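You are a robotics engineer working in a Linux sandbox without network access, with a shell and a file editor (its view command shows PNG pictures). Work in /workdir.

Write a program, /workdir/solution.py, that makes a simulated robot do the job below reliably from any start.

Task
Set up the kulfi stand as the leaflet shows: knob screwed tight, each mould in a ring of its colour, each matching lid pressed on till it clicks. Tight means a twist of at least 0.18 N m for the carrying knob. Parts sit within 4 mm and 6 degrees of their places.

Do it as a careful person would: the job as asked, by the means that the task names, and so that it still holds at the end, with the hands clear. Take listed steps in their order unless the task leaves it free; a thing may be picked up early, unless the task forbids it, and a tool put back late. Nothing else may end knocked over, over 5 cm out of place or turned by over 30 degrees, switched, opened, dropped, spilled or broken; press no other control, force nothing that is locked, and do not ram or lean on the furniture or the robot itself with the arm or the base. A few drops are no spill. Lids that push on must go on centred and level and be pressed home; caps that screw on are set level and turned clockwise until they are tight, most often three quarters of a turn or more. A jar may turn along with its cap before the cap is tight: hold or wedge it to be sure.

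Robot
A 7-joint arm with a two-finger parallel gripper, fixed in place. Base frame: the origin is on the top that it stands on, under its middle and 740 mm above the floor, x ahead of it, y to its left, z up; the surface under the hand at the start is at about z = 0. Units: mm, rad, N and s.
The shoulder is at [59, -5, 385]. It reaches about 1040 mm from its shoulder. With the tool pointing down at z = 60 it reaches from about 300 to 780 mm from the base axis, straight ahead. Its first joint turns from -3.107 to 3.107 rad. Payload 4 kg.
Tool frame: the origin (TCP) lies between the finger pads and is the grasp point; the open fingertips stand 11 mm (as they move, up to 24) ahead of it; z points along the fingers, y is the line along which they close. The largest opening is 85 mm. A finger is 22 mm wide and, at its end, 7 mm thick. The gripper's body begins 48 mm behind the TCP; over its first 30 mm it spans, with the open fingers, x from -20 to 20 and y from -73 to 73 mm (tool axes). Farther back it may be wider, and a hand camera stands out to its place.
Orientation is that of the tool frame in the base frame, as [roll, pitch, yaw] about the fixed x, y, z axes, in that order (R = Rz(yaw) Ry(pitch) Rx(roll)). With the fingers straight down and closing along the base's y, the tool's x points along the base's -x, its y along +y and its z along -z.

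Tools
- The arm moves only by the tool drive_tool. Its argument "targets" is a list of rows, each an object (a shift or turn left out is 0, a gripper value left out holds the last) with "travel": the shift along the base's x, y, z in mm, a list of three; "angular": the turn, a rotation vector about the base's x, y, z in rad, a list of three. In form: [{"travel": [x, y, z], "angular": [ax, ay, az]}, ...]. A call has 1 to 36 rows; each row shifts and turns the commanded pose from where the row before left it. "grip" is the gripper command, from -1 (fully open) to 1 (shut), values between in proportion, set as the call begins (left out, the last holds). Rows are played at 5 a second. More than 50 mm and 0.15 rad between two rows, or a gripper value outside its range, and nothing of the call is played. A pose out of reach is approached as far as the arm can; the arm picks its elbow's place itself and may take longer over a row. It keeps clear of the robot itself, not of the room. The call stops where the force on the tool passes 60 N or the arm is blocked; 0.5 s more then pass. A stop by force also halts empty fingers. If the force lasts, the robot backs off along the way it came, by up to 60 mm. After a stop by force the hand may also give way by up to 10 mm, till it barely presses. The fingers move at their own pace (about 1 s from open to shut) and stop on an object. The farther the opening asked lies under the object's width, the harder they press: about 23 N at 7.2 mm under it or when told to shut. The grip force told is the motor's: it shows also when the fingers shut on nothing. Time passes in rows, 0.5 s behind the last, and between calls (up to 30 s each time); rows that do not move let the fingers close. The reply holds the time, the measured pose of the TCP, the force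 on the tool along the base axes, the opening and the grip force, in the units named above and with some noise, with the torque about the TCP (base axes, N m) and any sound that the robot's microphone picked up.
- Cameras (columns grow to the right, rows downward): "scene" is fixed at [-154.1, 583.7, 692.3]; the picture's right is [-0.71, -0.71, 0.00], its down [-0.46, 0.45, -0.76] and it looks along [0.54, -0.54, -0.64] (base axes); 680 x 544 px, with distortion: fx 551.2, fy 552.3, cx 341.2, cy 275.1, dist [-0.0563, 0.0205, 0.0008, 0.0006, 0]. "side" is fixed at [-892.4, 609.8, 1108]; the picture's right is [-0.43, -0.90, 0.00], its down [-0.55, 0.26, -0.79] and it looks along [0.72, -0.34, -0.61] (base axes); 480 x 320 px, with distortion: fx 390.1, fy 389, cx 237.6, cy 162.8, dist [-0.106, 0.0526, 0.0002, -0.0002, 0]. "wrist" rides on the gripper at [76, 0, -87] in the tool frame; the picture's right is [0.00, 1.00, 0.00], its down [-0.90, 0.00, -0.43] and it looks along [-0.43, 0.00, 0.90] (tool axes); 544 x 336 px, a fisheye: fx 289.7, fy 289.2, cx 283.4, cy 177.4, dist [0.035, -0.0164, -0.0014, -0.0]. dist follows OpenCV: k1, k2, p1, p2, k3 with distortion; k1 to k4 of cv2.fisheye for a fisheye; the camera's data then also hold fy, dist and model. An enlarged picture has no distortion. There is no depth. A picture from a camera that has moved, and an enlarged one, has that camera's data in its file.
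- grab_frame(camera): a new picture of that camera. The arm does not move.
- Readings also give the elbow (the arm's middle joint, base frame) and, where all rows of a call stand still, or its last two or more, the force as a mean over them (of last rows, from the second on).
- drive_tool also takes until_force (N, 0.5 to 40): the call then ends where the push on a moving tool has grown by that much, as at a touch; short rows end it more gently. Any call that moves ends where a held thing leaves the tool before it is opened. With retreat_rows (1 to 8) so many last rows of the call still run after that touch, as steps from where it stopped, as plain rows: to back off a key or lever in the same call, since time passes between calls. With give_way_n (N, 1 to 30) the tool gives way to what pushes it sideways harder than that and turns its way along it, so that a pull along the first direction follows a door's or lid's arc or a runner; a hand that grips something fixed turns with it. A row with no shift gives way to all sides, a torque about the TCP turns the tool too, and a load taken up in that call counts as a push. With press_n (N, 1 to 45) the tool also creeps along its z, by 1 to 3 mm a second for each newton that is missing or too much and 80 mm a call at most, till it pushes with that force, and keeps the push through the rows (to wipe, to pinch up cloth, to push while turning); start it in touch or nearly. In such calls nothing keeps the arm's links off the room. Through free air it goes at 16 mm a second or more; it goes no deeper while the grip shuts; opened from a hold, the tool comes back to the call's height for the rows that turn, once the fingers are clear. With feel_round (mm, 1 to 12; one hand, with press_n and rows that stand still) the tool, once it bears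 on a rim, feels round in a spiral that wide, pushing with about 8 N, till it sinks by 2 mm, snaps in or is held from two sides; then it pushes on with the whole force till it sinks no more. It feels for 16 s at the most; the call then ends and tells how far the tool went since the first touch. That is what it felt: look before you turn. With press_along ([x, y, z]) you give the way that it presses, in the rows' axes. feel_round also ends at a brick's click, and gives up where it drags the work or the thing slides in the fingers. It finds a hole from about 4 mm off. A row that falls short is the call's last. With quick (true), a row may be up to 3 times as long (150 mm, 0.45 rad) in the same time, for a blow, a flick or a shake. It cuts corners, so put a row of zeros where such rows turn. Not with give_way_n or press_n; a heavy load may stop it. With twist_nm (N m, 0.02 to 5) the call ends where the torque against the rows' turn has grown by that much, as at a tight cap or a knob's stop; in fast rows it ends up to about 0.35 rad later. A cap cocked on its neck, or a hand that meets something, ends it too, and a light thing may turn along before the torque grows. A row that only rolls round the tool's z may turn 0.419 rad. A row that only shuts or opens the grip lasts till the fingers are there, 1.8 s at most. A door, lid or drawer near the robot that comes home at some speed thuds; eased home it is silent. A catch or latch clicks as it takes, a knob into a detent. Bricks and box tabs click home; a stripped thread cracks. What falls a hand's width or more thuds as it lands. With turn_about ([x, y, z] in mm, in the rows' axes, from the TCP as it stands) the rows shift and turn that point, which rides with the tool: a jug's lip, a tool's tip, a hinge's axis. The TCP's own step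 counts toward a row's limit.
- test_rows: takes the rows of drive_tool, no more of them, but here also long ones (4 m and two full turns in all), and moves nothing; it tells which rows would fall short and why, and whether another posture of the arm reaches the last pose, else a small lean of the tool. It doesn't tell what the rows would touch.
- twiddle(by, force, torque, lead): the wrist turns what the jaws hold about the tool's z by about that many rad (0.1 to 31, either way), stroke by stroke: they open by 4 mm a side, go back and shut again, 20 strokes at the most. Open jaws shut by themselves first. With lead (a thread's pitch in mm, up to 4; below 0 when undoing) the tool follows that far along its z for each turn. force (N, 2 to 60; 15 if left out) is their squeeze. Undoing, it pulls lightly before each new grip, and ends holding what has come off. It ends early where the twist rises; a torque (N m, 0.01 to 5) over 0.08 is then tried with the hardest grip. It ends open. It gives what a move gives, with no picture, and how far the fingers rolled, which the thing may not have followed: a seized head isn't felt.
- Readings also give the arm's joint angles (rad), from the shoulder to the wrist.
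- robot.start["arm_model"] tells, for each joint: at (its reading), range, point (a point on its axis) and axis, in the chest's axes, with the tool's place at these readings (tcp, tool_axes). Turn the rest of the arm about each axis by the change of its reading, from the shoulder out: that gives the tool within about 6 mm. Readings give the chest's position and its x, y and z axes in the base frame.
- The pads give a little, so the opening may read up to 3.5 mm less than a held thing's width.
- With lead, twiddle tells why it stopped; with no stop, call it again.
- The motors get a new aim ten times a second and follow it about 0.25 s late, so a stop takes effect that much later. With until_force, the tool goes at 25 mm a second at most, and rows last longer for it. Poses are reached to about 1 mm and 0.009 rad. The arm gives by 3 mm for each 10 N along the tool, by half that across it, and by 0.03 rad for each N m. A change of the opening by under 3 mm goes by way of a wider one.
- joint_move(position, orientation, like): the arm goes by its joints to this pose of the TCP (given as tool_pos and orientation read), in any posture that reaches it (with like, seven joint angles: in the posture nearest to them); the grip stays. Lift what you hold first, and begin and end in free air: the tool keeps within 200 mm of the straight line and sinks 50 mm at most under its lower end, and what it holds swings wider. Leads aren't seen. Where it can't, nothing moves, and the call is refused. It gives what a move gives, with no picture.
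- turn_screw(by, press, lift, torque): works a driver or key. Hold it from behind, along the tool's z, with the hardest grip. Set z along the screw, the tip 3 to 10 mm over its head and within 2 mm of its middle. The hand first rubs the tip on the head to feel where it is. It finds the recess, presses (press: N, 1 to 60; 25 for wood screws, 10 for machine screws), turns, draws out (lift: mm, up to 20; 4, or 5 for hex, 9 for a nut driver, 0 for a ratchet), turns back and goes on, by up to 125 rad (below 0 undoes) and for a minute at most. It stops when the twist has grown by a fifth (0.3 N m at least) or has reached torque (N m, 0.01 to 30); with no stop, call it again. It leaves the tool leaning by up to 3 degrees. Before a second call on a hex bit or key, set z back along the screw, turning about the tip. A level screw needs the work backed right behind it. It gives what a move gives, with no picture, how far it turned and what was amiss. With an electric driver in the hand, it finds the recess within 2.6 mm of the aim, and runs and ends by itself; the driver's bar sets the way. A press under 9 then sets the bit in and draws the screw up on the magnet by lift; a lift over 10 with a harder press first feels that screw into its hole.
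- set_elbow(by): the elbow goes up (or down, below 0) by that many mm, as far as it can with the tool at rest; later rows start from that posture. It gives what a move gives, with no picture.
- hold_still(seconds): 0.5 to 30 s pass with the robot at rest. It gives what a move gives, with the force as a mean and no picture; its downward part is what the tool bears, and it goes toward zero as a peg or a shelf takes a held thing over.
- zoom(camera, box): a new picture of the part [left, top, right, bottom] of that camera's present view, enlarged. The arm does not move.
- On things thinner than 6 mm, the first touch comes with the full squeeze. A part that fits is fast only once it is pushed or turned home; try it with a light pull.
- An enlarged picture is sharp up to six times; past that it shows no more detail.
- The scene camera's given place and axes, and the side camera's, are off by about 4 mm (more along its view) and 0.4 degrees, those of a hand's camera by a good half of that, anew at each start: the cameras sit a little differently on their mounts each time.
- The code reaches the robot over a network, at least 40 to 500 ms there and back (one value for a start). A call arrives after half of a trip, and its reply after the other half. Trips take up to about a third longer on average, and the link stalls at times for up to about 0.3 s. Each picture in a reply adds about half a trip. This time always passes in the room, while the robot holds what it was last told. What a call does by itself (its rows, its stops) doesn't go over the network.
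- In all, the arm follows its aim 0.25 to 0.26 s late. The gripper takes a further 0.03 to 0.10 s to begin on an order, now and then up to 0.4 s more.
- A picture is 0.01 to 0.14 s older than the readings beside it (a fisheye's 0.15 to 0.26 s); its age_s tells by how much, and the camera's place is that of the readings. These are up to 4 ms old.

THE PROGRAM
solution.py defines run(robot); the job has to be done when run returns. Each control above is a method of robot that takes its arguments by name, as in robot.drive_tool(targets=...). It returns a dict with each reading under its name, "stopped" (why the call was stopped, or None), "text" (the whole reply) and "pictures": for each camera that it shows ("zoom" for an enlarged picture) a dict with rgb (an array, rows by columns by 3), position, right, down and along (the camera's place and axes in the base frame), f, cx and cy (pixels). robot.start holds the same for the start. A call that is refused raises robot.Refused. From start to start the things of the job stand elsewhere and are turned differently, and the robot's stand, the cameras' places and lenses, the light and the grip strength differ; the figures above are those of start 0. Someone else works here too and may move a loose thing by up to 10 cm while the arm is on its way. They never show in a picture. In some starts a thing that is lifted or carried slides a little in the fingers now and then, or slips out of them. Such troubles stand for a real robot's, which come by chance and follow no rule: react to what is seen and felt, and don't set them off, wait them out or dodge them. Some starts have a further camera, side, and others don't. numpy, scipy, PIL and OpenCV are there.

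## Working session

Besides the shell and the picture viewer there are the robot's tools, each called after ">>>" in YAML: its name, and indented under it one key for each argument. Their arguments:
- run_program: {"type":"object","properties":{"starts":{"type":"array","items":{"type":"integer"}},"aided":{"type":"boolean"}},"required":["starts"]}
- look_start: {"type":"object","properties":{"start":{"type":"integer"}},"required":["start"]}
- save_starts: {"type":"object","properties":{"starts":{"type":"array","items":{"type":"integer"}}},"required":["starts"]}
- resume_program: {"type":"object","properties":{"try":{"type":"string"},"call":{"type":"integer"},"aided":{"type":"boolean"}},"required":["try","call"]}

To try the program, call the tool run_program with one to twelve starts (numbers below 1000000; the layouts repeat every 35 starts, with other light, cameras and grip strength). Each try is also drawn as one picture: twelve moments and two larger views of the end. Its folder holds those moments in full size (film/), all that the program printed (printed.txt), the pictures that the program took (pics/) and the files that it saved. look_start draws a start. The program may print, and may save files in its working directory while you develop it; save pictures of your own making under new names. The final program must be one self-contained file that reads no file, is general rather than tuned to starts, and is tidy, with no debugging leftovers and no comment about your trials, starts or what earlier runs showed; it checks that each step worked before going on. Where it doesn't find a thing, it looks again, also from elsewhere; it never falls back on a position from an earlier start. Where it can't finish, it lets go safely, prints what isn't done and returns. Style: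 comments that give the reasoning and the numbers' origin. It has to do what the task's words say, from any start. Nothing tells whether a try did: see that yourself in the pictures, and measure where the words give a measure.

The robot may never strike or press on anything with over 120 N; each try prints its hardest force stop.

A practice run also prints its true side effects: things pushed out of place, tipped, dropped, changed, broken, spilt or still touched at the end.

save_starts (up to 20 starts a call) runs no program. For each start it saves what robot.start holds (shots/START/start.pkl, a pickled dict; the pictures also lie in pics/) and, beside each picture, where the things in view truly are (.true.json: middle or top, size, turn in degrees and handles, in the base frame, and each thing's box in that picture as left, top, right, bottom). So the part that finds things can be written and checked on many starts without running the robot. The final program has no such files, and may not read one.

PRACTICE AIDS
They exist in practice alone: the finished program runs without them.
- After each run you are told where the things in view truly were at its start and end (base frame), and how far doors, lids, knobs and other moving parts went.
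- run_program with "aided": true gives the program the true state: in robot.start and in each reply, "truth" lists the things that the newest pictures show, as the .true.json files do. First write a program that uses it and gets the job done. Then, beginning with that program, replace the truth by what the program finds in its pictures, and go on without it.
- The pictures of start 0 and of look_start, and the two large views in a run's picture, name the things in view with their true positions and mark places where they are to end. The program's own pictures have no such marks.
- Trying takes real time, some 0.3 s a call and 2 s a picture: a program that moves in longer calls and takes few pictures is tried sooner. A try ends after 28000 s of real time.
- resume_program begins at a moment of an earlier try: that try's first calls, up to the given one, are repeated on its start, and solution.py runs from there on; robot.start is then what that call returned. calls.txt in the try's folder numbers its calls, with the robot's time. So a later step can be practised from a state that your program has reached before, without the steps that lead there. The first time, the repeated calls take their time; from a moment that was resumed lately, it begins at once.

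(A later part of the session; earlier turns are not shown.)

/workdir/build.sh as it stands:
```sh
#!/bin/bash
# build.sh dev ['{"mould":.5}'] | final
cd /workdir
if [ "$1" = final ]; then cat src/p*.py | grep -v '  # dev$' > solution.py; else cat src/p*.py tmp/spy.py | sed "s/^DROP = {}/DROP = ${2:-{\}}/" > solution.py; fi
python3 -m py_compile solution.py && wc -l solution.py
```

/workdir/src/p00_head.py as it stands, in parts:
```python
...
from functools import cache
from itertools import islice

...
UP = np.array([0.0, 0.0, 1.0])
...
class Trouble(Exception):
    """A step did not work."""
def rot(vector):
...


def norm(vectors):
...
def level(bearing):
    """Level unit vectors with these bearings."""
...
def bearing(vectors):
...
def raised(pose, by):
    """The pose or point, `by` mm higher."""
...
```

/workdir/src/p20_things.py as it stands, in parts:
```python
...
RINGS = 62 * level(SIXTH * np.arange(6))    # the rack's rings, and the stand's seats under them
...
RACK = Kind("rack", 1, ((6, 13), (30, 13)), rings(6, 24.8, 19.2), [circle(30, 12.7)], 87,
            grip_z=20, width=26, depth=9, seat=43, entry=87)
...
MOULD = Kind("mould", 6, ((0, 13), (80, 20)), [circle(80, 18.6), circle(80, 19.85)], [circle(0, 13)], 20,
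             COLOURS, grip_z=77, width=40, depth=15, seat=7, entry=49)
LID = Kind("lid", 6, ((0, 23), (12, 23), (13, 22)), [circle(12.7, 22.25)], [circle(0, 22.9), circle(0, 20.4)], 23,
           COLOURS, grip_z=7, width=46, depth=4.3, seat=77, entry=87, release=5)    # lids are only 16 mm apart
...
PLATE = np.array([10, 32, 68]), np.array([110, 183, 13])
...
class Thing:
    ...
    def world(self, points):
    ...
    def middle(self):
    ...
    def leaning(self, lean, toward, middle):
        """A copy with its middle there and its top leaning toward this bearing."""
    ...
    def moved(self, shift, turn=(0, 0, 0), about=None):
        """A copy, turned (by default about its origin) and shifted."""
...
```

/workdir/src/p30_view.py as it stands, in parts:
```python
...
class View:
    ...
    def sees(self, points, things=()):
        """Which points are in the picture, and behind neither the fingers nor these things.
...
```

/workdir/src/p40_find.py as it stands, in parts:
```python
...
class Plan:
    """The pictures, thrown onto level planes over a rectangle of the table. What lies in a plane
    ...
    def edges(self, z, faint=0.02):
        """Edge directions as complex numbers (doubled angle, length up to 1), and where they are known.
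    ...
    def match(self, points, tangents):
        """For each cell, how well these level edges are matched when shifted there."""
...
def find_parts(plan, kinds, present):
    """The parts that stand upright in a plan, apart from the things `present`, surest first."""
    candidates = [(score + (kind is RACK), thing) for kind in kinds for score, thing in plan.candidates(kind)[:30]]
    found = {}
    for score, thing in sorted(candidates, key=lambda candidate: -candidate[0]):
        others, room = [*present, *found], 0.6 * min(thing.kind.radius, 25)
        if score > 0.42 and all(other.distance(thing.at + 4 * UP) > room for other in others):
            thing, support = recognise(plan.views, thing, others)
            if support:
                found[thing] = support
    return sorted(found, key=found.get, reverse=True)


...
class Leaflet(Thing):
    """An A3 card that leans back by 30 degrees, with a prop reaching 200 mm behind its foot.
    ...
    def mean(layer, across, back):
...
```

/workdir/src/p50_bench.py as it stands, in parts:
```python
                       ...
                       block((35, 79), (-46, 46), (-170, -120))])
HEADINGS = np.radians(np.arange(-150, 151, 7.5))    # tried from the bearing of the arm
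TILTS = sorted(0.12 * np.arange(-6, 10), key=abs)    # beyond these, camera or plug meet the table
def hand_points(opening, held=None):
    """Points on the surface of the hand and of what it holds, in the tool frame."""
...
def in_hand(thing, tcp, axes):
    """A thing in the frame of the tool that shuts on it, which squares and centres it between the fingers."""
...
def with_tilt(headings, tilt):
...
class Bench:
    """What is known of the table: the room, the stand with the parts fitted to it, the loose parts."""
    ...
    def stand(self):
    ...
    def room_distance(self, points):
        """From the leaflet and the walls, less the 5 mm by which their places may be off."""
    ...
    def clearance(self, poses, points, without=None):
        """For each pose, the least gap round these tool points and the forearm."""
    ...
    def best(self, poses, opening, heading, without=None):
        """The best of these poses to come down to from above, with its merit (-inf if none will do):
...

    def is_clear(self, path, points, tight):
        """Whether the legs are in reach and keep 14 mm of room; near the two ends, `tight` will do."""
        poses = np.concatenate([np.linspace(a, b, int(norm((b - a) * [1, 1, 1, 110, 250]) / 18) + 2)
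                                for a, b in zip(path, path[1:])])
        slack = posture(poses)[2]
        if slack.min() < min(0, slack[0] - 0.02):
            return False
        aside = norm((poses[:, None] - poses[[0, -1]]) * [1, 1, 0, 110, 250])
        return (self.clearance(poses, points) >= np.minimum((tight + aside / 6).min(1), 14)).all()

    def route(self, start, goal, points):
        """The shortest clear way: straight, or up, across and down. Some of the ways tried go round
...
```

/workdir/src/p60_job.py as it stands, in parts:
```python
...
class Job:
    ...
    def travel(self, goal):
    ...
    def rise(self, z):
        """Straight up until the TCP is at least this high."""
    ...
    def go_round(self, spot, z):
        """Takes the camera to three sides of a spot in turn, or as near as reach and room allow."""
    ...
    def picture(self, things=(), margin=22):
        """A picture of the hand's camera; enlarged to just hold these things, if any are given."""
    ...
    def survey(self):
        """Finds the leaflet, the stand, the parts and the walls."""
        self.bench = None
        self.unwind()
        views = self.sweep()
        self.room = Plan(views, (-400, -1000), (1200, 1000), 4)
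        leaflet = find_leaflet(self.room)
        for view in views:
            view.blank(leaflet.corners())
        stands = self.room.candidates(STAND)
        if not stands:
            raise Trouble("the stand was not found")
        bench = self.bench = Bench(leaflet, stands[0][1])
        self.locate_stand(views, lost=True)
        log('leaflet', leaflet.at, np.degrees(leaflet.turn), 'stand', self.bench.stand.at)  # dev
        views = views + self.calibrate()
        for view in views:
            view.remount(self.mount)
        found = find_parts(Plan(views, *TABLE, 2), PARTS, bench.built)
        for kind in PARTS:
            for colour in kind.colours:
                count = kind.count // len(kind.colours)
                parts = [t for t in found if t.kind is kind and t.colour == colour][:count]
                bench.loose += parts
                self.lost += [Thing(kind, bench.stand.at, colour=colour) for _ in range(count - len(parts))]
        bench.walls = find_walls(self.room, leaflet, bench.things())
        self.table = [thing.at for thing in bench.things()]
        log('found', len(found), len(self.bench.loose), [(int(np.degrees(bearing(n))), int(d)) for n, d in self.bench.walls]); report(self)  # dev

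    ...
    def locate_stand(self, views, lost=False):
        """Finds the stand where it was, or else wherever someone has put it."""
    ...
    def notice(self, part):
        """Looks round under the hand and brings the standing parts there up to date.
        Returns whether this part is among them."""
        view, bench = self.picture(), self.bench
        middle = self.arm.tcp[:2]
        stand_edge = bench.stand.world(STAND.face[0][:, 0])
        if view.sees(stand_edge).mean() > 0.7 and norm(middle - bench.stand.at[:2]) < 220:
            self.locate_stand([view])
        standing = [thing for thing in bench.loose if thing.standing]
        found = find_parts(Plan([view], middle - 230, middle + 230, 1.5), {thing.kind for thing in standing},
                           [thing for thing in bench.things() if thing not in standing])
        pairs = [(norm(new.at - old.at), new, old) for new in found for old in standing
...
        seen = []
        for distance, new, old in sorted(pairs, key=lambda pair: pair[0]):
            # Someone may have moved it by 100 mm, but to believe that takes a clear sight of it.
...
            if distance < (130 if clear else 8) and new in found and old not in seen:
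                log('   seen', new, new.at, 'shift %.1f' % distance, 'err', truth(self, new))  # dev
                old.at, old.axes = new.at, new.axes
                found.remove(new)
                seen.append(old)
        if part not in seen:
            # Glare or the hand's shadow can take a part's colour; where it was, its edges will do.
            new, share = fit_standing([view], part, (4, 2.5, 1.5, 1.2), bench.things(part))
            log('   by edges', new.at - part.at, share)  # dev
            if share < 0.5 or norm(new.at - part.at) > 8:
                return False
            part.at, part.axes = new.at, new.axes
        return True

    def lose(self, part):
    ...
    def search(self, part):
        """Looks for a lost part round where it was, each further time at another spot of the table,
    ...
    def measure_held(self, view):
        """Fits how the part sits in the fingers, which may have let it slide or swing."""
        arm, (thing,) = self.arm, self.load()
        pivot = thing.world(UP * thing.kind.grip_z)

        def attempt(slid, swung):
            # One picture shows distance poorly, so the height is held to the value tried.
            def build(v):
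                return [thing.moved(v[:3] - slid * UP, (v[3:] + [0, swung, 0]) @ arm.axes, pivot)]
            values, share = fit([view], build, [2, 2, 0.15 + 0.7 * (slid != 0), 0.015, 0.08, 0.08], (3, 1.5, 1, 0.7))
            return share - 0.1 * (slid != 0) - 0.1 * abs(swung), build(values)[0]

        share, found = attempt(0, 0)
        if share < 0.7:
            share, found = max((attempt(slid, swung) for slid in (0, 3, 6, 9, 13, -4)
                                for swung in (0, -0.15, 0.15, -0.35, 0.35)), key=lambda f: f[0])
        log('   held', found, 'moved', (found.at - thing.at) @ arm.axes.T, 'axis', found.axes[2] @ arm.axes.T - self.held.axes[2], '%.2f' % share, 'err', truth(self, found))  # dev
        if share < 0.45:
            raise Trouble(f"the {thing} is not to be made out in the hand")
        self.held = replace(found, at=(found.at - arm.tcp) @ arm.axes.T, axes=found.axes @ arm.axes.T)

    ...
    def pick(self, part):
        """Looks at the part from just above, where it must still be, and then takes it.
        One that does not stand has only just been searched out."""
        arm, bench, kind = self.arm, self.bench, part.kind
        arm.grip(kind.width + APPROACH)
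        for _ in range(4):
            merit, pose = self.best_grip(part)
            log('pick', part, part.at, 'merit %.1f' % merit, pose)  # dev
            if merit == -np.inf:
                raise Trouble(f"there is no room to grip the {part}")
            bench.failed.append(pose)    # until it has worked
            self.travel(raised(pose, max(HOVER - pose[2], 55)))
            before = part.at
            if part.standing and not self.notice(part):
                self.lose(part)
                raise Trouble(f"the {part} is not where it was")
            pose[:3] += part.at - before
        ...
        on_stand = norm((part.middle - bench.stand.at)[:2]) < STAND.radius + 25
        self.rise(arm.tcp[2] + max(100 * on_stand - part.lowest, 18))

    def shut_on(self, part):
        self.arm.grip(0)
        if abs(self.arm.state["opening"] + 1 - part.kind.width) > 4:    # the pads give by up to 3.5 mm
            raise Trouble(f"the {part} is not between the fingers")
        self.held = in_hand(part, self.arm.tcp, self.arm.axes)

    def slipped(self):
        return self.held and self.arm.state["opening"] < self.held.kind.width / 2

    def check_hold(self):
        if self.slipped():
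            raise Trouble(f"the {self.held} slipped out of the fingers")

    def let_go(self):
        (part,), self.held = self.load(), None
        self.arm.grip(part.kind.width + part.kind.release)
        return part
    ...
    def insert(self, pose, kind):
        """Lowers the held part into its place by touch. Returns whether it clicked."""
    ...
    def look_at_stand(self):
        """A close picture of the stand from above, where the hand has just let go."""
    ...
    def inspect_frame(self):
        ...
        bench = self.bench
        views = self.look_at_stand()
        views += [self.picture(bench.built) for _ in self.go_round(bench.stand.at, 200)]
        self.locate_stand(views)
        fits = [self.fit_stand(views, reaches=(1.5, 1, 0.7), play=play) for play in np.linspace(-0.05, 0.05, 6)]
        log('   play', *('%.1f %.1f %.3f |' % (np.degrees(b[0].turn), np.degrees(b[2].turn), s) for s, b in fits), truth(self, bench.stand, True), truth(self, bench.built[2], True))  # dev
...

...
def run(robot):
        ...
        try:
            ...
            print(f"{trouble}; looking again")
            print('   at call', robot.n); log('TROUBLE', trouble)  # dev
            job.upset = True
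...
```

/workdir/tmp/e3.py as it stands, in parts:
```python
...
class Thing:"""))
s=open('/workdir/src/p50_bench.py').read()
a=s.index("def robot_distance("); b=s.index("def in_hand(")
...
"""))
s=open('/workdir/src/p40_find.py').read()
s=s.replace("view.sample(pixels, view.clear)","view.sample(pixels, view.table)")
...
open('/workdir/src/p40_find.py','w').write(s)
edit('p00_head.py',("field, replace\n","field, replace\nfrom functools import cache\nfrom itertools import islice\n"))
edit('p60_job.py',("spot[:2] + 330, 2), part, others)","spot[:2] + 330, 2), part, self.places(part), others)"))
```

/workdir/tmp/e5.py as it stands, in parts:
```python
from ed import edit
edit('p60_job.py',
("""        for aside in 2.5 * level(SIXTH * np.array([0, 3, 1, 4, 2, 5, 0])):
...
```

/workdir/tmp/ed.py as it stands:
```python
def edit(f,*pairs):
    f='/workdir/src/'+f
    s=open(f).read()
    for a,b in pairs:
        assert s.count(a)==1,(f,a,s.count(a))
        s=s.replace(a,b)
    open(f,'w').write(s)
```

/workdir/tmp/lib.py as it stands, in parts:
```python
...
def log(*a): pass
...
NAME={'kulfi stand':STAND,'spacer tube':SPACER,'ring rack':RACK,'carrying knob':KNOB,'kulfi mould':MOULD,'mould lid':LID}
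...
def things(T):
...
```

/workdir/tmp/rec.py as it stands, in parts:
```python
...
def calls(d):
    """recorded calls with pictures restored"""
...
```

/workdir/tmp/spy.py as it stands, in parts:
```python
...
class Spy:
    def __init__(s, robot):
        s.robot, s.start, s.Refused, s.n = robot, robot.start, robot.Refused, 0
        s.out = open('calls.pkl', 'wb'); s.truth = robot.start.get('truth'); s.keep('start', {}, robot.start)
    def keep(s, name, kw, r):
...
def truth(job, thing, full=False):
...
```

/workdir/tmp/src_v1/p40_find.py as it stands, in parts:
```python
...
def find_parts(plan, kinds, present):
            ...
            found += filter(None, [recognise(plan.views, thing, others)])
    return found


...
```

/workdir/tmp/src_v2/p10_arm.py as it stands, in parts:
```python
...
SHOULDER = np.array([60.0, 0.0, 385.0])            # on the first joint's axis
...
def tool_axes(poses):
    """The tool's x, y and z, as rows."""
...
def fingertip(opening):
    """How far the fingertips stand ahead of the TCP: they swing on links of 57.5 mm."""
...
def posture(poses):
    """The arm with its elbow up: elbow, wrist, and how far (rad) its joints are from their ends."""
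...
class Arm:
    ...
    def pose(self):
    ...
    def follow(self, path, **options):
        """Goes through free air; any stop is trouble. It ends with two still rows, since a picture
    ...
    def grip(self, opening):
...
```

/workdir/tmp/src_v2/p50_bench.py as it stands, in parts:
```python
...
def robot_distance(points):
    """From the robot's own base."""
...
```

```bash
cd /workdir && cat tmp/rec.py; python3 - <<'E'
import sys; sys.path.insert(0,'/workdir/tmp')
from lib import *
import glob,os
# jumps of things between truths while far from the hand
for d in sorted(glob.glob('runs/02[0-6]_*')):
    d=os.path.basename(d)
    try: C=calls(d)
    except Exception as e: continue
    L=open(f'runs/{d}/log.txt').read()
    for m in re.finditer(r'seen (.*?) \[(.*?)\] shift (\d\d+\.\d)',L):
        at=np.array(m[2].split(),float); T0=C[0][2].get('truth')
        if not T0: continue
        k=[n for n in NAME if NAME[n].name==m[1].split()[-1]][0]
        new=[t for c in C for t in (c[2].get('truth') or []) if t['name']==k and norm(np.array(t['centre'][:2])-at[:2])<6]
        old=[t for t in T0 if t['name']==k and abs(norm(np.array(t['centre'][:2])-at[:2])-float(m[3]))<6]
        print(d,m[1],m[3],[t['yaw'] for t in old],new and new[0]['yaw'])
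    sh=np.array([float(x) for x in re.findall(r'   stand \[.*?\] \S+ (\S+) truth',L)])
    if len(sh)>30: print('   stand shares',d,np.round(np.quantile(sh,[0,.1,.5]),2))
E
```

```text
import pickle, glob, json, numpy as np
from PIL import Image
def calls(d):
    """recorded calls with pictures restored"""
    d=d if d.startswith('/') else '/workdir/runs/'+d
    f=open(d+'/calls.pkl','rb'); out=[]
    while True:
        try: out.append(pickle.load(f))
        except Exception: break
    files=sorted(glob.glob(d+'/pics/*.png')); start={x.split('_')[-1][:-4]:x for x in files if '/000_' in x}; rest=[x for x in files if '/000_' not in x]
    for i,(name,kw,r) in enumerate(out):
        for c,p in r['pictures'].items():
            x=start[c] if i==0 else rest.pop(0)
            p['file']=x
    return out
def pic(r,c=None):
    p=dict(r['pictures'][c] if c else list(r['pictures'].values())[0]); p['rgb']=np.array(Image.open(p['file']).convert('RGB')); return p
020_start0 yellow lid 13.4 [175.0] []
020_start0 green lid 15.4 [-62.0] []
020_start0 green lid 16.5 [] -62.0
020_start0 yellow lid 13.4 [] 175.0
   stand shares 020_start0 [0.57 0.6  0.64]
   stand shares 020_start13 [0.48 0.54 0.6 ]
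   stand shares 020_start16 [0.15 0.57 0.66]
020_start22 green lid 119.5 [-126.0] []
020_start22 pink lid 12.0 [131.0] []
020_start22 green lid 118.8 [] -126.0
020_start22 green lid 13.8 [-126.0] []
020_start22 pink lid 13.0 [] 131.0
020_start22 green lid 12.8 [] -126.0
   stand shares 020_start22 [0.56 0.61 0.74]
   stand shares 020_start32 [0.62 0.67 0.74]
021_start10 pink mould 49.3 [-60.0] []
   stand shares 021_start13 [0.48 0.56 0.6 ]
021_start22 green lid 122.2 [-126.0] []
021_start22 pink lid 12.2 [131.0] []
021_start22 green lid 121.7 [] -126.0
021_start22 green lid 13.6 [-126.0] []
021_start22 green lid 11.7 [] -126.0
021_start22 pink lid 12.9 [] 131.0
   stand shares 021_start22 [0.57 0.67 0.74]
021_start8 green lid 12.1 [106.0] []
021_start8 pink lid 15.0 [-119.0] []
021_start8 pink mould 82.4 [117.0] []
021_start8 pink lid 15.8 [] -119.0
021_start8 pink mould 83.6 [] 117.0
021_start8 yellow lid 16.0 [-59.0] []
021_start8 green lid 11.3 [] []
021_start8 yellow lid 16.4 [] -59.0
021_start8 green lid 21.9 [] 106.0
   stand shares 021_start8 [0.53 0.64 0.69]
024_start10 pink lid 22.0 [-4.0] []
024_start13 pink mould 112.3 [140.0] []
024_start13 pink mould 114.3 [] 140.0
024_start13 yellow lid 76.5 [-36.0] -35.0
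   stand shares 024_start13 [0.49 0.57 0.6 ]
   stand shares 024_start16 [0.4  0.57 0.7 ]
024_start32 yellow lid 18.5 [-158.0] []
024_start32 yellow lid 19.9 [] -158.0
   stand shares 024_start32 [0.61 0.69 0.75]
024_start34 white spacer 66.7 [58.0] 58.0
024_start34 pink lid 17.8 [166.0] []
024_start34 green lid 90.4 [25.0] []
024_start34 yellow lid 15.0 [66.0] []
024_start34 green lid 89.5 [] 25.0
024_start34 pink lid 17.9 [] 166.0
024_start34 yellow lid 13.7 [] 66.0
   stand shares 024_start34 [0.37 0.59 0.64]
025_start0 pink lid 17.2 [92.0] []
025_start0 pink lid 15.9 [] 92.0
025_start0 white spacer 51.5 [34.0] 40.0
025_start0 yellow lid 16.5 [175.0] []
025_start0 yellow lid 16.9 [] 175.0
025_start10 pink lid 21.7 [-4.0] []
025_start27 black knob 52.2 [50.0] []
025_start5 green lid 16.6 [-43.0] []
026_start10 pink lid 21.9 [-4.0] []
026_start5 green lid 17.0 [-43.0] []
026_start5 green lid 17.8 [] -43.0
```

```bash
cd /workdir && python3 - <<'E'
import re,glob,numpy as np
rows=[]
for f in sorted(glob.glob('runs/02[0-6]_*/log.txt')):
    tcp=None; rec=[]
    for l in open(f):
        m=re.match(r'#\d+ (\w+) .* t [\d.]+ \[(.*?)\]',l)
        if m: tcp=np.array(m[2].split(','),float)
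        m=re.match(r'\s+recognise (.*?) \[(.*?)\] (\S+) ',l)
        if m: rec.append((m[2],float(m[3])))
        m=re.match(r'\s+seen (.*?) \[(.*?)\] shift (\S+) err \[(.*?)\]',l)
        if m:
            at=np.array(m[2].split(),float); e=np.array(m[4].split(','),float)
            sh=[s for a,s in rec if a==m[2]]
            rows.append((f[5:-8],m[1].split()[-1],np.linalg.norm((at-tcp)[:2]),float(m[3]),np.linalg.norm(e[:2]),sh[-1] if sh else np.nan))
print(len(rows))
for k in ('lid','mould','spacer','knob','rack'):
    R=np.array([r[2:] for r in rows if r[1]==k])
    for a,b in ((0,30),(30,100),(100,150),(150,200),(200,400)):
        s=R[(R[:,0]>=a)&(R[:,0]<b)]
        if len(s): print(k,a,b,len(s),'err q50,90,max',np.quantile(s[:,2],[.5,.9,1]).round(1),'share',np.nanquantile(s[:,3],[0,.1,.5]).round(2))
for r in rows:
    if r[4]>8 or r[3]>30: print(r[0],r[1],np.round(r[2:],2))
E
```

```text
661
lid 0 30 80 err q50,90,max [1.  1.5 2.1] share [0.6  0.76 0.89]
lid 30 100 44 err q50,90,max [1.4 2.  9.1] share [0.39 0.68 0.92]
lid 100 150 103 err q50,90,max [1.3 2.5 5.4] share [0.42 0.67 0.86]
lid 150 200 74 err q50,90,max [ 1.9  3.  91.3] share [0.36 0.54 0.84]
lid 200 400 75 err q50,90,max [  3.3  19.  122.2] share [0.32 0.36 0.68]
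mould 0 30 88 err q50,90,max [1.  1.8 2.3] share [0.46 0.54 0.64]
mould 30 100 46 err q50,90,max [1.1 1.8 2.3] share [0.45 0.54 0.65]
mould 100 150 34 err q50,90,max [ 1.3  2.3 49.5] share [0.32 0.52 0.67]
mould 150 200 21 err q50,90,max [ 1.2  2.  80.7] share [0.34 0.55 0.7 ]
mould 200 400 3 err q50,90,max [ 1.1 66.9 83.4] share [0.32 0.4  0.72]
spacer 0 30 30 err q50,90,max [1.3 1.7 2.2] share [0.55 0.65 0.78]
spacer 30 100 2 err q50,90,max [1.  1.6 1.7] share [0.56 0.57 0.62]
knob 0 30 19 err q50,90,max [0.8 1.4 1.8] share [0.62 0.69 0.79]
knob 30 100 5 err q50,90,max [1.1 1.6 1.7] share [0.85 0.87 0.91]
knob 100 150 2 err q50,90,max [0.7 0.7 0.8] share [0.81 0.81 0.83]
knob 150 200 1 err q50,90,max [53.3 53.3 53.3] share [0.3 0.3 0.3]
knob 200 400 3 err q50,90,max [1.4 1.5 1.5] share [0.79 0.79 0.79]
rack 0 30 26 err q50,90,max [1.2 1.6 2. ] share [nan nan nan]
rack 150 200 5 err q50,90,max [1.7 2.2 2.6] share [nan nan nan]
020_start0 lid [229.5   13.4   14.23   0.36]
020_start0 lid [287.67  15.4   16.7    0.37]
020_start22 lid [214.1  119.5  119.27   0.43]
020_start22 lid [223.82  12.    13.43   0.32]
020_start22 lid [129.59 118.8    2.06   0.86]
020_start22 lid [228.22  13.8   11.72   0.41]
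021_start10 mould [131.56  49.3   49.47   0.32]
021_start22 lid [214.6  122.2  122.23   0.36]
021_start22 lid [223.4   12.2   13.84   0.34]
021_start22 lid [129.22 121.7    2.01   0.86]
021_start22 lid [230.13  13.6   11.5    0.36]
021_start8 lid [229.94  12.1   11.66   0.4 ]
021_start8 lid [257.56  15.    15.1    0.36]
021_start8 mould [202.05  82.4   83.4    0.32]
021_start8 mould [82.56 83.6   0.28  0.84]
021_start8 lid [227.95  16.    16.37   0.38]
021_start8 lid [303.85  11.3   21.91   0.48]
024_start10 lid [243.05  22.    23.12   0.49]
024_start13 mould [168.55 112.3   80.7    0.34]
024_start13 mould [113.71 114.3    1.     0.62]
024_start13 lid [76.68 76.5   0.78  0.68]
024_start32 lid [263.26  18.5   19.48   0.47]
024_start34 spacer [67.46 66.7   1.7   0.56]
024_start34 lid [274.62  17.8   19.05   0.42]
024_start34 lid [173.08  90.4   91.29   0.36]
024_start34 lid [213.05  15.    17.66   0.36]
024_start34 lid [121.54  89.5    1.91   0.75]
025_start0 lid [207.    17.2   18.82   0.45]
025_start0 spacer [50.23 51.5   0.28  0.69]
025_start0 lid [222.96  16.5   17.07   0.34]
025_start10 lid [242.91  21.7   22.97   0.47]
025_start27 knob [157.94  52.2   53.35   0.3 ]
025_start5 lid [256.23  16.6   18.47   0.53]
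026_start10 lid [241.88  21.9   23.37   0.5 ]
026_start5 lid [256.72  17.    18.88   0.51]
026_start5 lid [82.08  7.4   9.09  0.39]
numpy/lib/_nanfunctions_impl.py:1598: RuntimeWarning: All-NaN slice encountered
  return _nanquantile_unchecked(
```

```bash
cd /workdir/tmp && python3 - <<'E'
from ed import edit
edit('p40_find.py',('''    """The parts that stand upright in a plan, apart from the things `present`, surest first."""''',
'''    """The parts that stand upright in a plan, apart from the things `present`, each with how sure it is."""'''),
('''    return sorted(found, key=found.get, reverse=True)
''','''    return found
'''))
edit('p60_job.py',
('''                parts = [t for t in found if t.kind is kind and t.colour == colour][:count]
''','''                parts = sorted((t for t in found if t.kind is kind and t.colour == colour), key=found.get)[-count:]
'''),
('''Plan([view], middle - 230, middle + 230, 1.5)''','''Plan([view], middle - 200, middle + 200, 1.5)'''),
('''        pairs = [(norm(new.at - old.at), new, old) for new in found for old in standing
                 if new.kind is old.kind and new.colour == old.colour]
        seen = []
        for distance, new, old in sorted(pairs, key=lambda pair: pair[0]):
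            # Someone may have moved it by 100 mm, but to believe that takes a clear sight of it.
            clear = view.sees(new.world(new.edges(view.eye)[0])).mean() > 0.8
            if distance < (130 if clear else 8) and new in found and old not in seen:
                log('   seen', new, new.at, 'shift %.1f' % distance, 'err', truth(self, new))  # dev
                old.at, old.axes = new.at, new.axes
                found.remove(new)
                seen.append(old)
        if part not in seen:
''','''        pairs = [(norm(new.at - old.at), new, old) for new in found for old in standing
                 if new.kind is old.kind and new.colour == old.colour]
        seen = []
        for distance, new, old in sorted(pairs, key=lambda pair: pair[0]):
            # Someone may have moved it by 100 mm, but to believe that takes a clear sight of it.
            clear = found[new] > 0.55 and view.sees(new.world(new.edges(view.eye)[0])).mean() > 0.8
            if distance < (130 if clear else 6) and new not in seen and old not in seen:
                log('   seen', new, new.at, 'shift %.1f' % distance, 'err', truth(self, new))  # dev
                old.at, old.axes = new.at, new.axes
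                seen += [new, old]
        if part not in seen:
'''),
('''        views = self.look_at_stand()
        views += [self.picture(bench.built) for _ in self.go_round(bench.stand.at, 200)]
        self.locate_stand(views)
''','''        views = self.look_at_stand()
        views += [self.picture(bench.built) for _ in self.go_round(bench.stand.at, 200)]
        self.locate_stand(views, lost=True)    # the twist on the knob may have turned it
'''),
('''        def attempt(slid, swung):''','''        def attempt(slid, swung, spun):'''),
('''(v[3:] + [0, swung, 0]) @ arm.axes''','''(v[3:] + [0, swung, spun]) @ arm.axes'''),
('''        share, found = attempt(0, 0)
        if share < 0.7:
            share, found = max((attempt(slid, swung) for slid in (0, 3, 6, 9, 13, -4)
                                for swung in (0, -0.15, 0.15, -0.35, 0.35)), key=lambda f: f[0])
''','''        share, found = attempt(0, 0, 0)
        if share < 0.7:
            turns = (0, -0.15, 0.15, -0.35, 0.35)
            starts = product((0, 3, 6, 9, 13, -4), turns, turns if thing.kind is RACK else [0])
            share, found = max((attempt(*start) for start in starts), key=lambda f: f[0])
'''))
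edit('p00_head.py',('from itertools import islice','from itertools import islice, product'))
E
cd .. && cat > tmp/a6.py <<'E'
import sys; sys.path.insert(0,'/workdir/tmp')
from lib import *
def bench_of(d,T):
    L=open(f'/workdir/runs/{d}/log.txt').read()
    m=re.search(r'^leaflet \[(.*?)\] (\S+)',L,re.M)
    leaf=Leaflet(Leaflet.KIND,np.array(m[1].split(),float),rot(np.radians(float(m[2]))*UP).T)
    th=things(T); b=Bench(leaf,th[0]); b.loose=th[1:]
    m=re.search(r'^found \d+ \d+ (.*)',L,re.M); b.walls=[(level(np.radians(a)),x) for a,x in eval(m[1])]
    return b
if __name__=='__main__':
    d='026_start10'; C=calls(d); b=bench_of(d,C[0][2]['truth'])
    rack=[t for t in b.loose if t.kind is RACK][0]; b.loose.remove(rack)
    for dy in (0,-10,-25):
      for h in (1.55,0.5):
        r=rack.moved([0,dy,0]); pose=np.array([-8.9,264.9+dy,34,h,-0.12]); held=in_hand(r,pose[:3],tool_axes(pose))
        t=time.time()
        try: print(np.array(b.route(raised(pose,18),np.array([216,186,138,1.54,-.12]),hand_points(26,held))).round(1).tolist())
        except Trouble as e: print(e)
        print(time.time()-t)
E
python3 tmp/a6.py
```

```text
[[-79.7, 343.1, 52.0, 1.6, -0.1], [-79.7, 343.1, 282.0, 1.6, -0.1], [216.0, 186.0, 282.0, 1.5, -0.1], [216.0, 186.0, 138.0, 1.5, -0.1]]
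7.853900671005249
[[-52.5, 315.2, 52.0, 0.5, -0.1], [-52.5, 315.2, 229.6, 0.5, -0.1], [216.0, 186.0, 229.6, 1.5, -0.1], [216.0, 186.0, 138.0, 1.5, -0.1]]
4.055536270141602
there is no clear way
7.5306313037872314
[[-4.8, 334.0, 52.0, 0.5, -0.1], [-4.8, 334.0, 182.2, 0.5, -0.1], [216.0, 186.0, 182.2, 1.5, -0.1], [216.0, 186.0, 138.0, 1.5, -0.1]]
2.349653482437134
[[-73.8, 325.7, 52.0, 1.6, -0.1], [-73.8, 325.7, 341.7, 1.6, -0.1], [216.0, 186.0, 341.7, 1.5, -0.1], [216.0, 186.0, 138.0, 1.5, -0.1]]
7.182815790176392
[[26.6, 278.4, 52.0, 0.5, -0.1], [26.6, 278.4, 176.0, 0.5, -0.1], [216.0, 186.0, 176.0, 1.5, -0.1], [216.0, 186.0, 138.0, 1.5, -0.1]]
1.024487018585205
```

```bash
cd /workdir/tmp && python3 - <<'E'
from ed import edit
s=open('/workdir/src/p50_bench.py').read()
i=s.index('    def is_clear(')
s=s[:i]+'''    def is_clear(self, path, points, tight, room):
        """Whether the legs are in reach and keep this much room; near the two ends, `tight` will do."""
        poses = np.concatenate([np.linspace(a, b, int(norm((b - a) * [1, 1, 1, 110, 250]) / 18) + 2)
                                for a, b in zip(path, path[1:])])
        slack = posture(poses)[2]
        if slack.min() < min(0, slack[0] - 0.02):
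            return False
        aside = norm((poses[:, None] - poses[[0, -1]]) * [1, 1, 0, 110, 250])
        return (self.clearance(poses, points) >= np.minimum((tight + aside / 6).min(1), room)).all()

    def route(self, start, goal, points):
        """The shortest clear way: straight, or up, across and down, perhaps round by a point drawn at random."""
        over = np.array([self.clearance(raised(np.array([start, goal]), z), points) for z in range(0, 121, 8)])
        tight = np.maximum(over.min(0) - 1.5, np.minimum(over[0] - 1.5, 1))    # never tighter than at the ends
        paths = [[start, goal]]
        for k in range(360):
            height = max(start[2], goal[2]) + min(k // 3 * 12, self.random.uniform(0, 220))
            ends = [raised(pose, height - pose[2]) for pose in (start, goal)]
            via = ends[0] + (ends[1] - ends[0]) * np.repeat(self.random.uniform([0.2, 0], [0.8, 1]), [3, 2])
            via[:2] += self.random.normal(0, 80, 2)
            paths.append([start, ends[0], *([via] if k % 3 else []), ends[1], goal])
        paths.sort(key=lambda path: norm(np.diff(path, axis=0) * [1, 1, 1, 200, 200]).sum() + 30 * len(path))
        for room, path in product((14, 5), paths):    # rows cut their corners by some mm
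            if self.is_clear(path, points, tight, room):
                return [pose for before, pose in zip(path, path[1:]) if norm(pose - before) > 1e-6]
        raise Trouble("there is no clear way")

    def way_out(self, start, points):
        """From under the robot's base plate: a short level step after which there is room to rise."""
        def room(aside):
            poses = np.r_[np.linspace(start, aside, 7)[1:], np.linspace(aside, raised(aside, 100), 11)]
            return min(self.clearance(poses, points).min(), 10) - norm(aside - start) / 50
        return max((start + np.r_[far * way, 0, 0] for far in range(20, 181, 20) for way in COMPASS), key=room)

    def push(self, part, heading):
        """The two poses between which the shut fingertips push a part 45 mm to where it has most room."""
        body, options = part.world(part.edges(1e4 * UP)[0]), [(-np.inf, None)]
        for way in COMPASS:
            swept = body + np.linspace(0, 45, 6)[:, None, None] * way
            room = np.min([self.room_distance(swept), robot_distance(swept),
                           *(thing.distance(swept) for thing in self.things(part))], (0, 2))
            # They come down behind it and meet it after about 10 mm; they stay low, so as not to tip it.
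            behind = part.middle - np.arange(120)[:, None] * way
            tip = behind[np.argmax(part.distance(behind) > 19)]
            tip[2] = part.lowest + min(0.6 * (part.middle[2] - part.lowest), 9)
            poses = np.concatenate([with_tilt(bearing(tip - SHOULDER) + HEADINGS[::2], tilt) for tilt in (0, -0.5, 0.5)])
            x, _, z = tool_axes(poses).transpose(1, 0, 2)
            poses[:, :3] = tip - fingertip(0) * z + 11 * np.sign(poses[:, 4:]) * x
            step = np.r_[55 * way, 0, 0]
            free = [self.clearance(poses + share * step, hand_points(0), part) > 1 for share in (0.3, 0.65, 1)]
            merit, pose = self.best(poses[np.all(free, 0) & (posture(poses + step)[2] > 0)], 0, heading)
            if pose is not None and room.min() > min(room[0], 4) - 3:
                options.append((merit + min(room[-1], 30), [pose, pose + step]))
        return max(options, key=lambda option: option[0])[1]
'''
open('/workdir/src/p50_bench.py','w').write(s)
edit('p50_bench.py',('''HEADINGS = np''','''COMPASS = level(np.radians(np.arange(0, 360, 15)))
HEADINGS = np'''))
edit('p60_job.py',
('''            if merit == -np.inf:
                raise Trouble(f"there is no room to grip the {part}")
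''','''            if merit == -np.inf:
                return self.nudge(part)
'''),
('''        self.rise(arm.tcp[2] + max(100 * on_stand - part.lowest, 18))
''','''        self.rise(arm.tcp[2] + max(100 * on_stand - part.lowest, 18))
        if robot_distance(np.r_[part.middle[:2], PLATE[0][2]]) < kind.radius + 10:
            arm.follow([bench.way_out(arm.pose, hand_points(kind.width, self.held))])

    def nudge(self, part):
        """Pushes a part that there is no room to grip into the open; then it has to be found again."""
        arm, poses = self.arm, self.bench.push(part, self.arm.pose[3])
        log('nudge', part, part.middle, poses)  # dev
        try:
            if not poses:
                raise Trouble(f"there is no room to grip the {part}")
            self.bench.failed.append(poses[0])
            arm.grip(0)
            self.travel(raised(poses[0], 40))
            arm.follow(poses, until_force=6)
        finally:
            self.lose(part)
'''))
E
cd .. && cat > tmp/a7.py <<'E'
import sys; sys.path.insert(0,'/workdir/tmp')
from a6 import *
d='026_start10'; C=calls(d); b=bench_of(d,C[0][2]['truth'])
rack=[t for t in b.loose if t.kind is RACK][0]; b.loose.remove(rack)
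for dy in (0,-10):
  for h in (1.55,0.5):
    r=rack.moved([0,dy,0]); pose=np.array([-8.9,264.9+dy,34,h,-0.12]); held=in_hand(r,pose[:3],tool_axes(pose))
    t=time.time(); P=hand_points(26,held); a=b.way_out(raised(pose,18),P); print(a,time.time()-t,b.clearance(np.r_[np.linspace(raised(pose,18),a,5),np.linspace(a,raised(a,100),9)],P).round())
    try: print(np.array(b.route(a,np.array([216,186,138,1.54,-.12]),P)).round(1).tolist())
    except Trouble as e: print(e)
d='026_start5'; C=calls(d); b=bench_of(d,C[0][2]['truth']); b.loose=[t for t in b.loose if t.kind is LID]
m=Thing(MOULD,np.zeros(3),colour='pink').leaning(MOULD.lying,np.arctan2(-.12,-.99),np.array([449.6,-238,16.5])); b.loose.append(m)
t=time.time(); print(b.push(m,0.),time.time()-t)
for ang in (0,1.5,3,4.5):
  b.loose.pop(); m=m.leaning(MOULD.lying,ang+np.pi/2,b.stand.at+101*level(ang)+16.5*UP); b.loose.append(m)
  b.built=[b.stand,Thing(RACK,raised(b.stand.at,43))]+[Thing(MOULD,b.stand.world(r)+7*UP) for r in RINGS]
  print(m.middle,b.push(m,0.))
E
python3 tmp/a7.py
```

```text
[-65.47 321.47  52.     1.55  -0.12] 1.7273051738739014 [15. 23. 16. 17. 25. 25. 23. 18. 20. 20. 21. 26. 35. 35.]
[[-65.5, 321.5, 147.7, 1.6, -0.1], [75.7, 329.6, 147.7, 1.5, -0.1], [216.0, 186.0, 147.7, 1.5, -0.1], [216.0, 186.0, 138.0, 1.5, -0.1]]
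[-93.75 349.75  52.     0.5   -0.12] 1.6046574115753174 [-3. 14. 17. 32. 16. 16. 22. 25. 29. 33. 41. 53. 58. 65.]
[[-93.8, 349.8, 142.7, 0.5, -0.1], [165.2, 239.9, 142.7, 1.4, -0.1], [216.0, 186.0, 142.7, 1.5, -0.1], [216.0, 186.0, 138.0, 1.5, -0.1]]
[-65.47 311.47  52.     1.55  -0.12] 1.614854097366333 [ 5. 18. 24. 22. 27. 27. 19. 11. 10. 10. 11. 19. 25. 25.]
[[-65.5, 311.5, 156.5, 1.6, -0.1], [64.1, 312.2, 156.5, 1.5, -0.1], [216.0, 186.0, 156.5, 1.5, -0.1], [216.0, 186.0, 138.0, 1.5, -0.1]]
[-107.89  353.89   52.      0.5    -0.12] 1.6327719688415527 [-13.   8.  24.  34.  12.  12.  19.  25.  31.  37.  44.  50.  56.  62.]
[[-107.9, 353.9, 139.1, 0.5, -0.1], [21.4, 353.8, 139.1, 1.1, -0.1], [216.0, 186.0, 139.1, 1.5, -0.1], [216.0, 186.0, 138.0, 1.5, -0.1]]
[array([ 480.01, -268.41,   33.3 ,   -1.35,    0.  ]), array([ 441.11, -229.51,   33.3 ,   -1.35,    0.  ])] 1.9578423500061035
[497.  21.  17.] [array([498.96, -39.17,  36.11,  -0.09,  -0.5 ]), array([498.96,  15.83,  36.11,  -0.09,  -0.5 ])]
[403.14 121.75  17.  ] [array([342.86, 123.69,  36.11,  -1.43,   0.5 ]), array([397.86, 123.69,  36.11,  -1.43,   0.5 ])]
[296.01  35.25  17.  ] None
[374.71 -77.73  17.  ] [array([316.29, -64.11,  36.11,   1.33,   0.5 ]), array([369.42, -78.35,  36.11,   1.33,   0.5 ])]
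```

```bash
cd /workdir && sed -i "s/            print('   at call', robot.n); log('TROUBLE', trouble)  # dev/            log('TROUBLE', trouble)  # dev/" src/p60_job.py && python3 - <<'E'
p='/workdir/tmp/spy.py'; s=open(p).read()
s+='''
_print, _said = print, {}
def print(*a, **k):
    if k: return _print(*a, **k)
    key = str(a[0])[:22]; _said[key] = _said.get(key, 0) + 1
    if _said[key] <= 2 and sum(min(v, 2) for v in _said.values()) < 16 or key.startswith(('not done', 'the stand is set', 'CRASH')): _print(*(str(x).replace('; looking again', '') for x in a), '#%d' % Spy.last.n)
'''
s=s.replace("        s.robot, s.start, s.Refused, s.n = robot, robot.start, robot.Refused, 0\n","        s.robot, s.start, s.Refused, s.n = robot, robot.start, robot.Refused, 0; Spy.last = s\n")
open(p,'w').write(s)
E
./build.sh dev
```

```text
1831 solution.py
```

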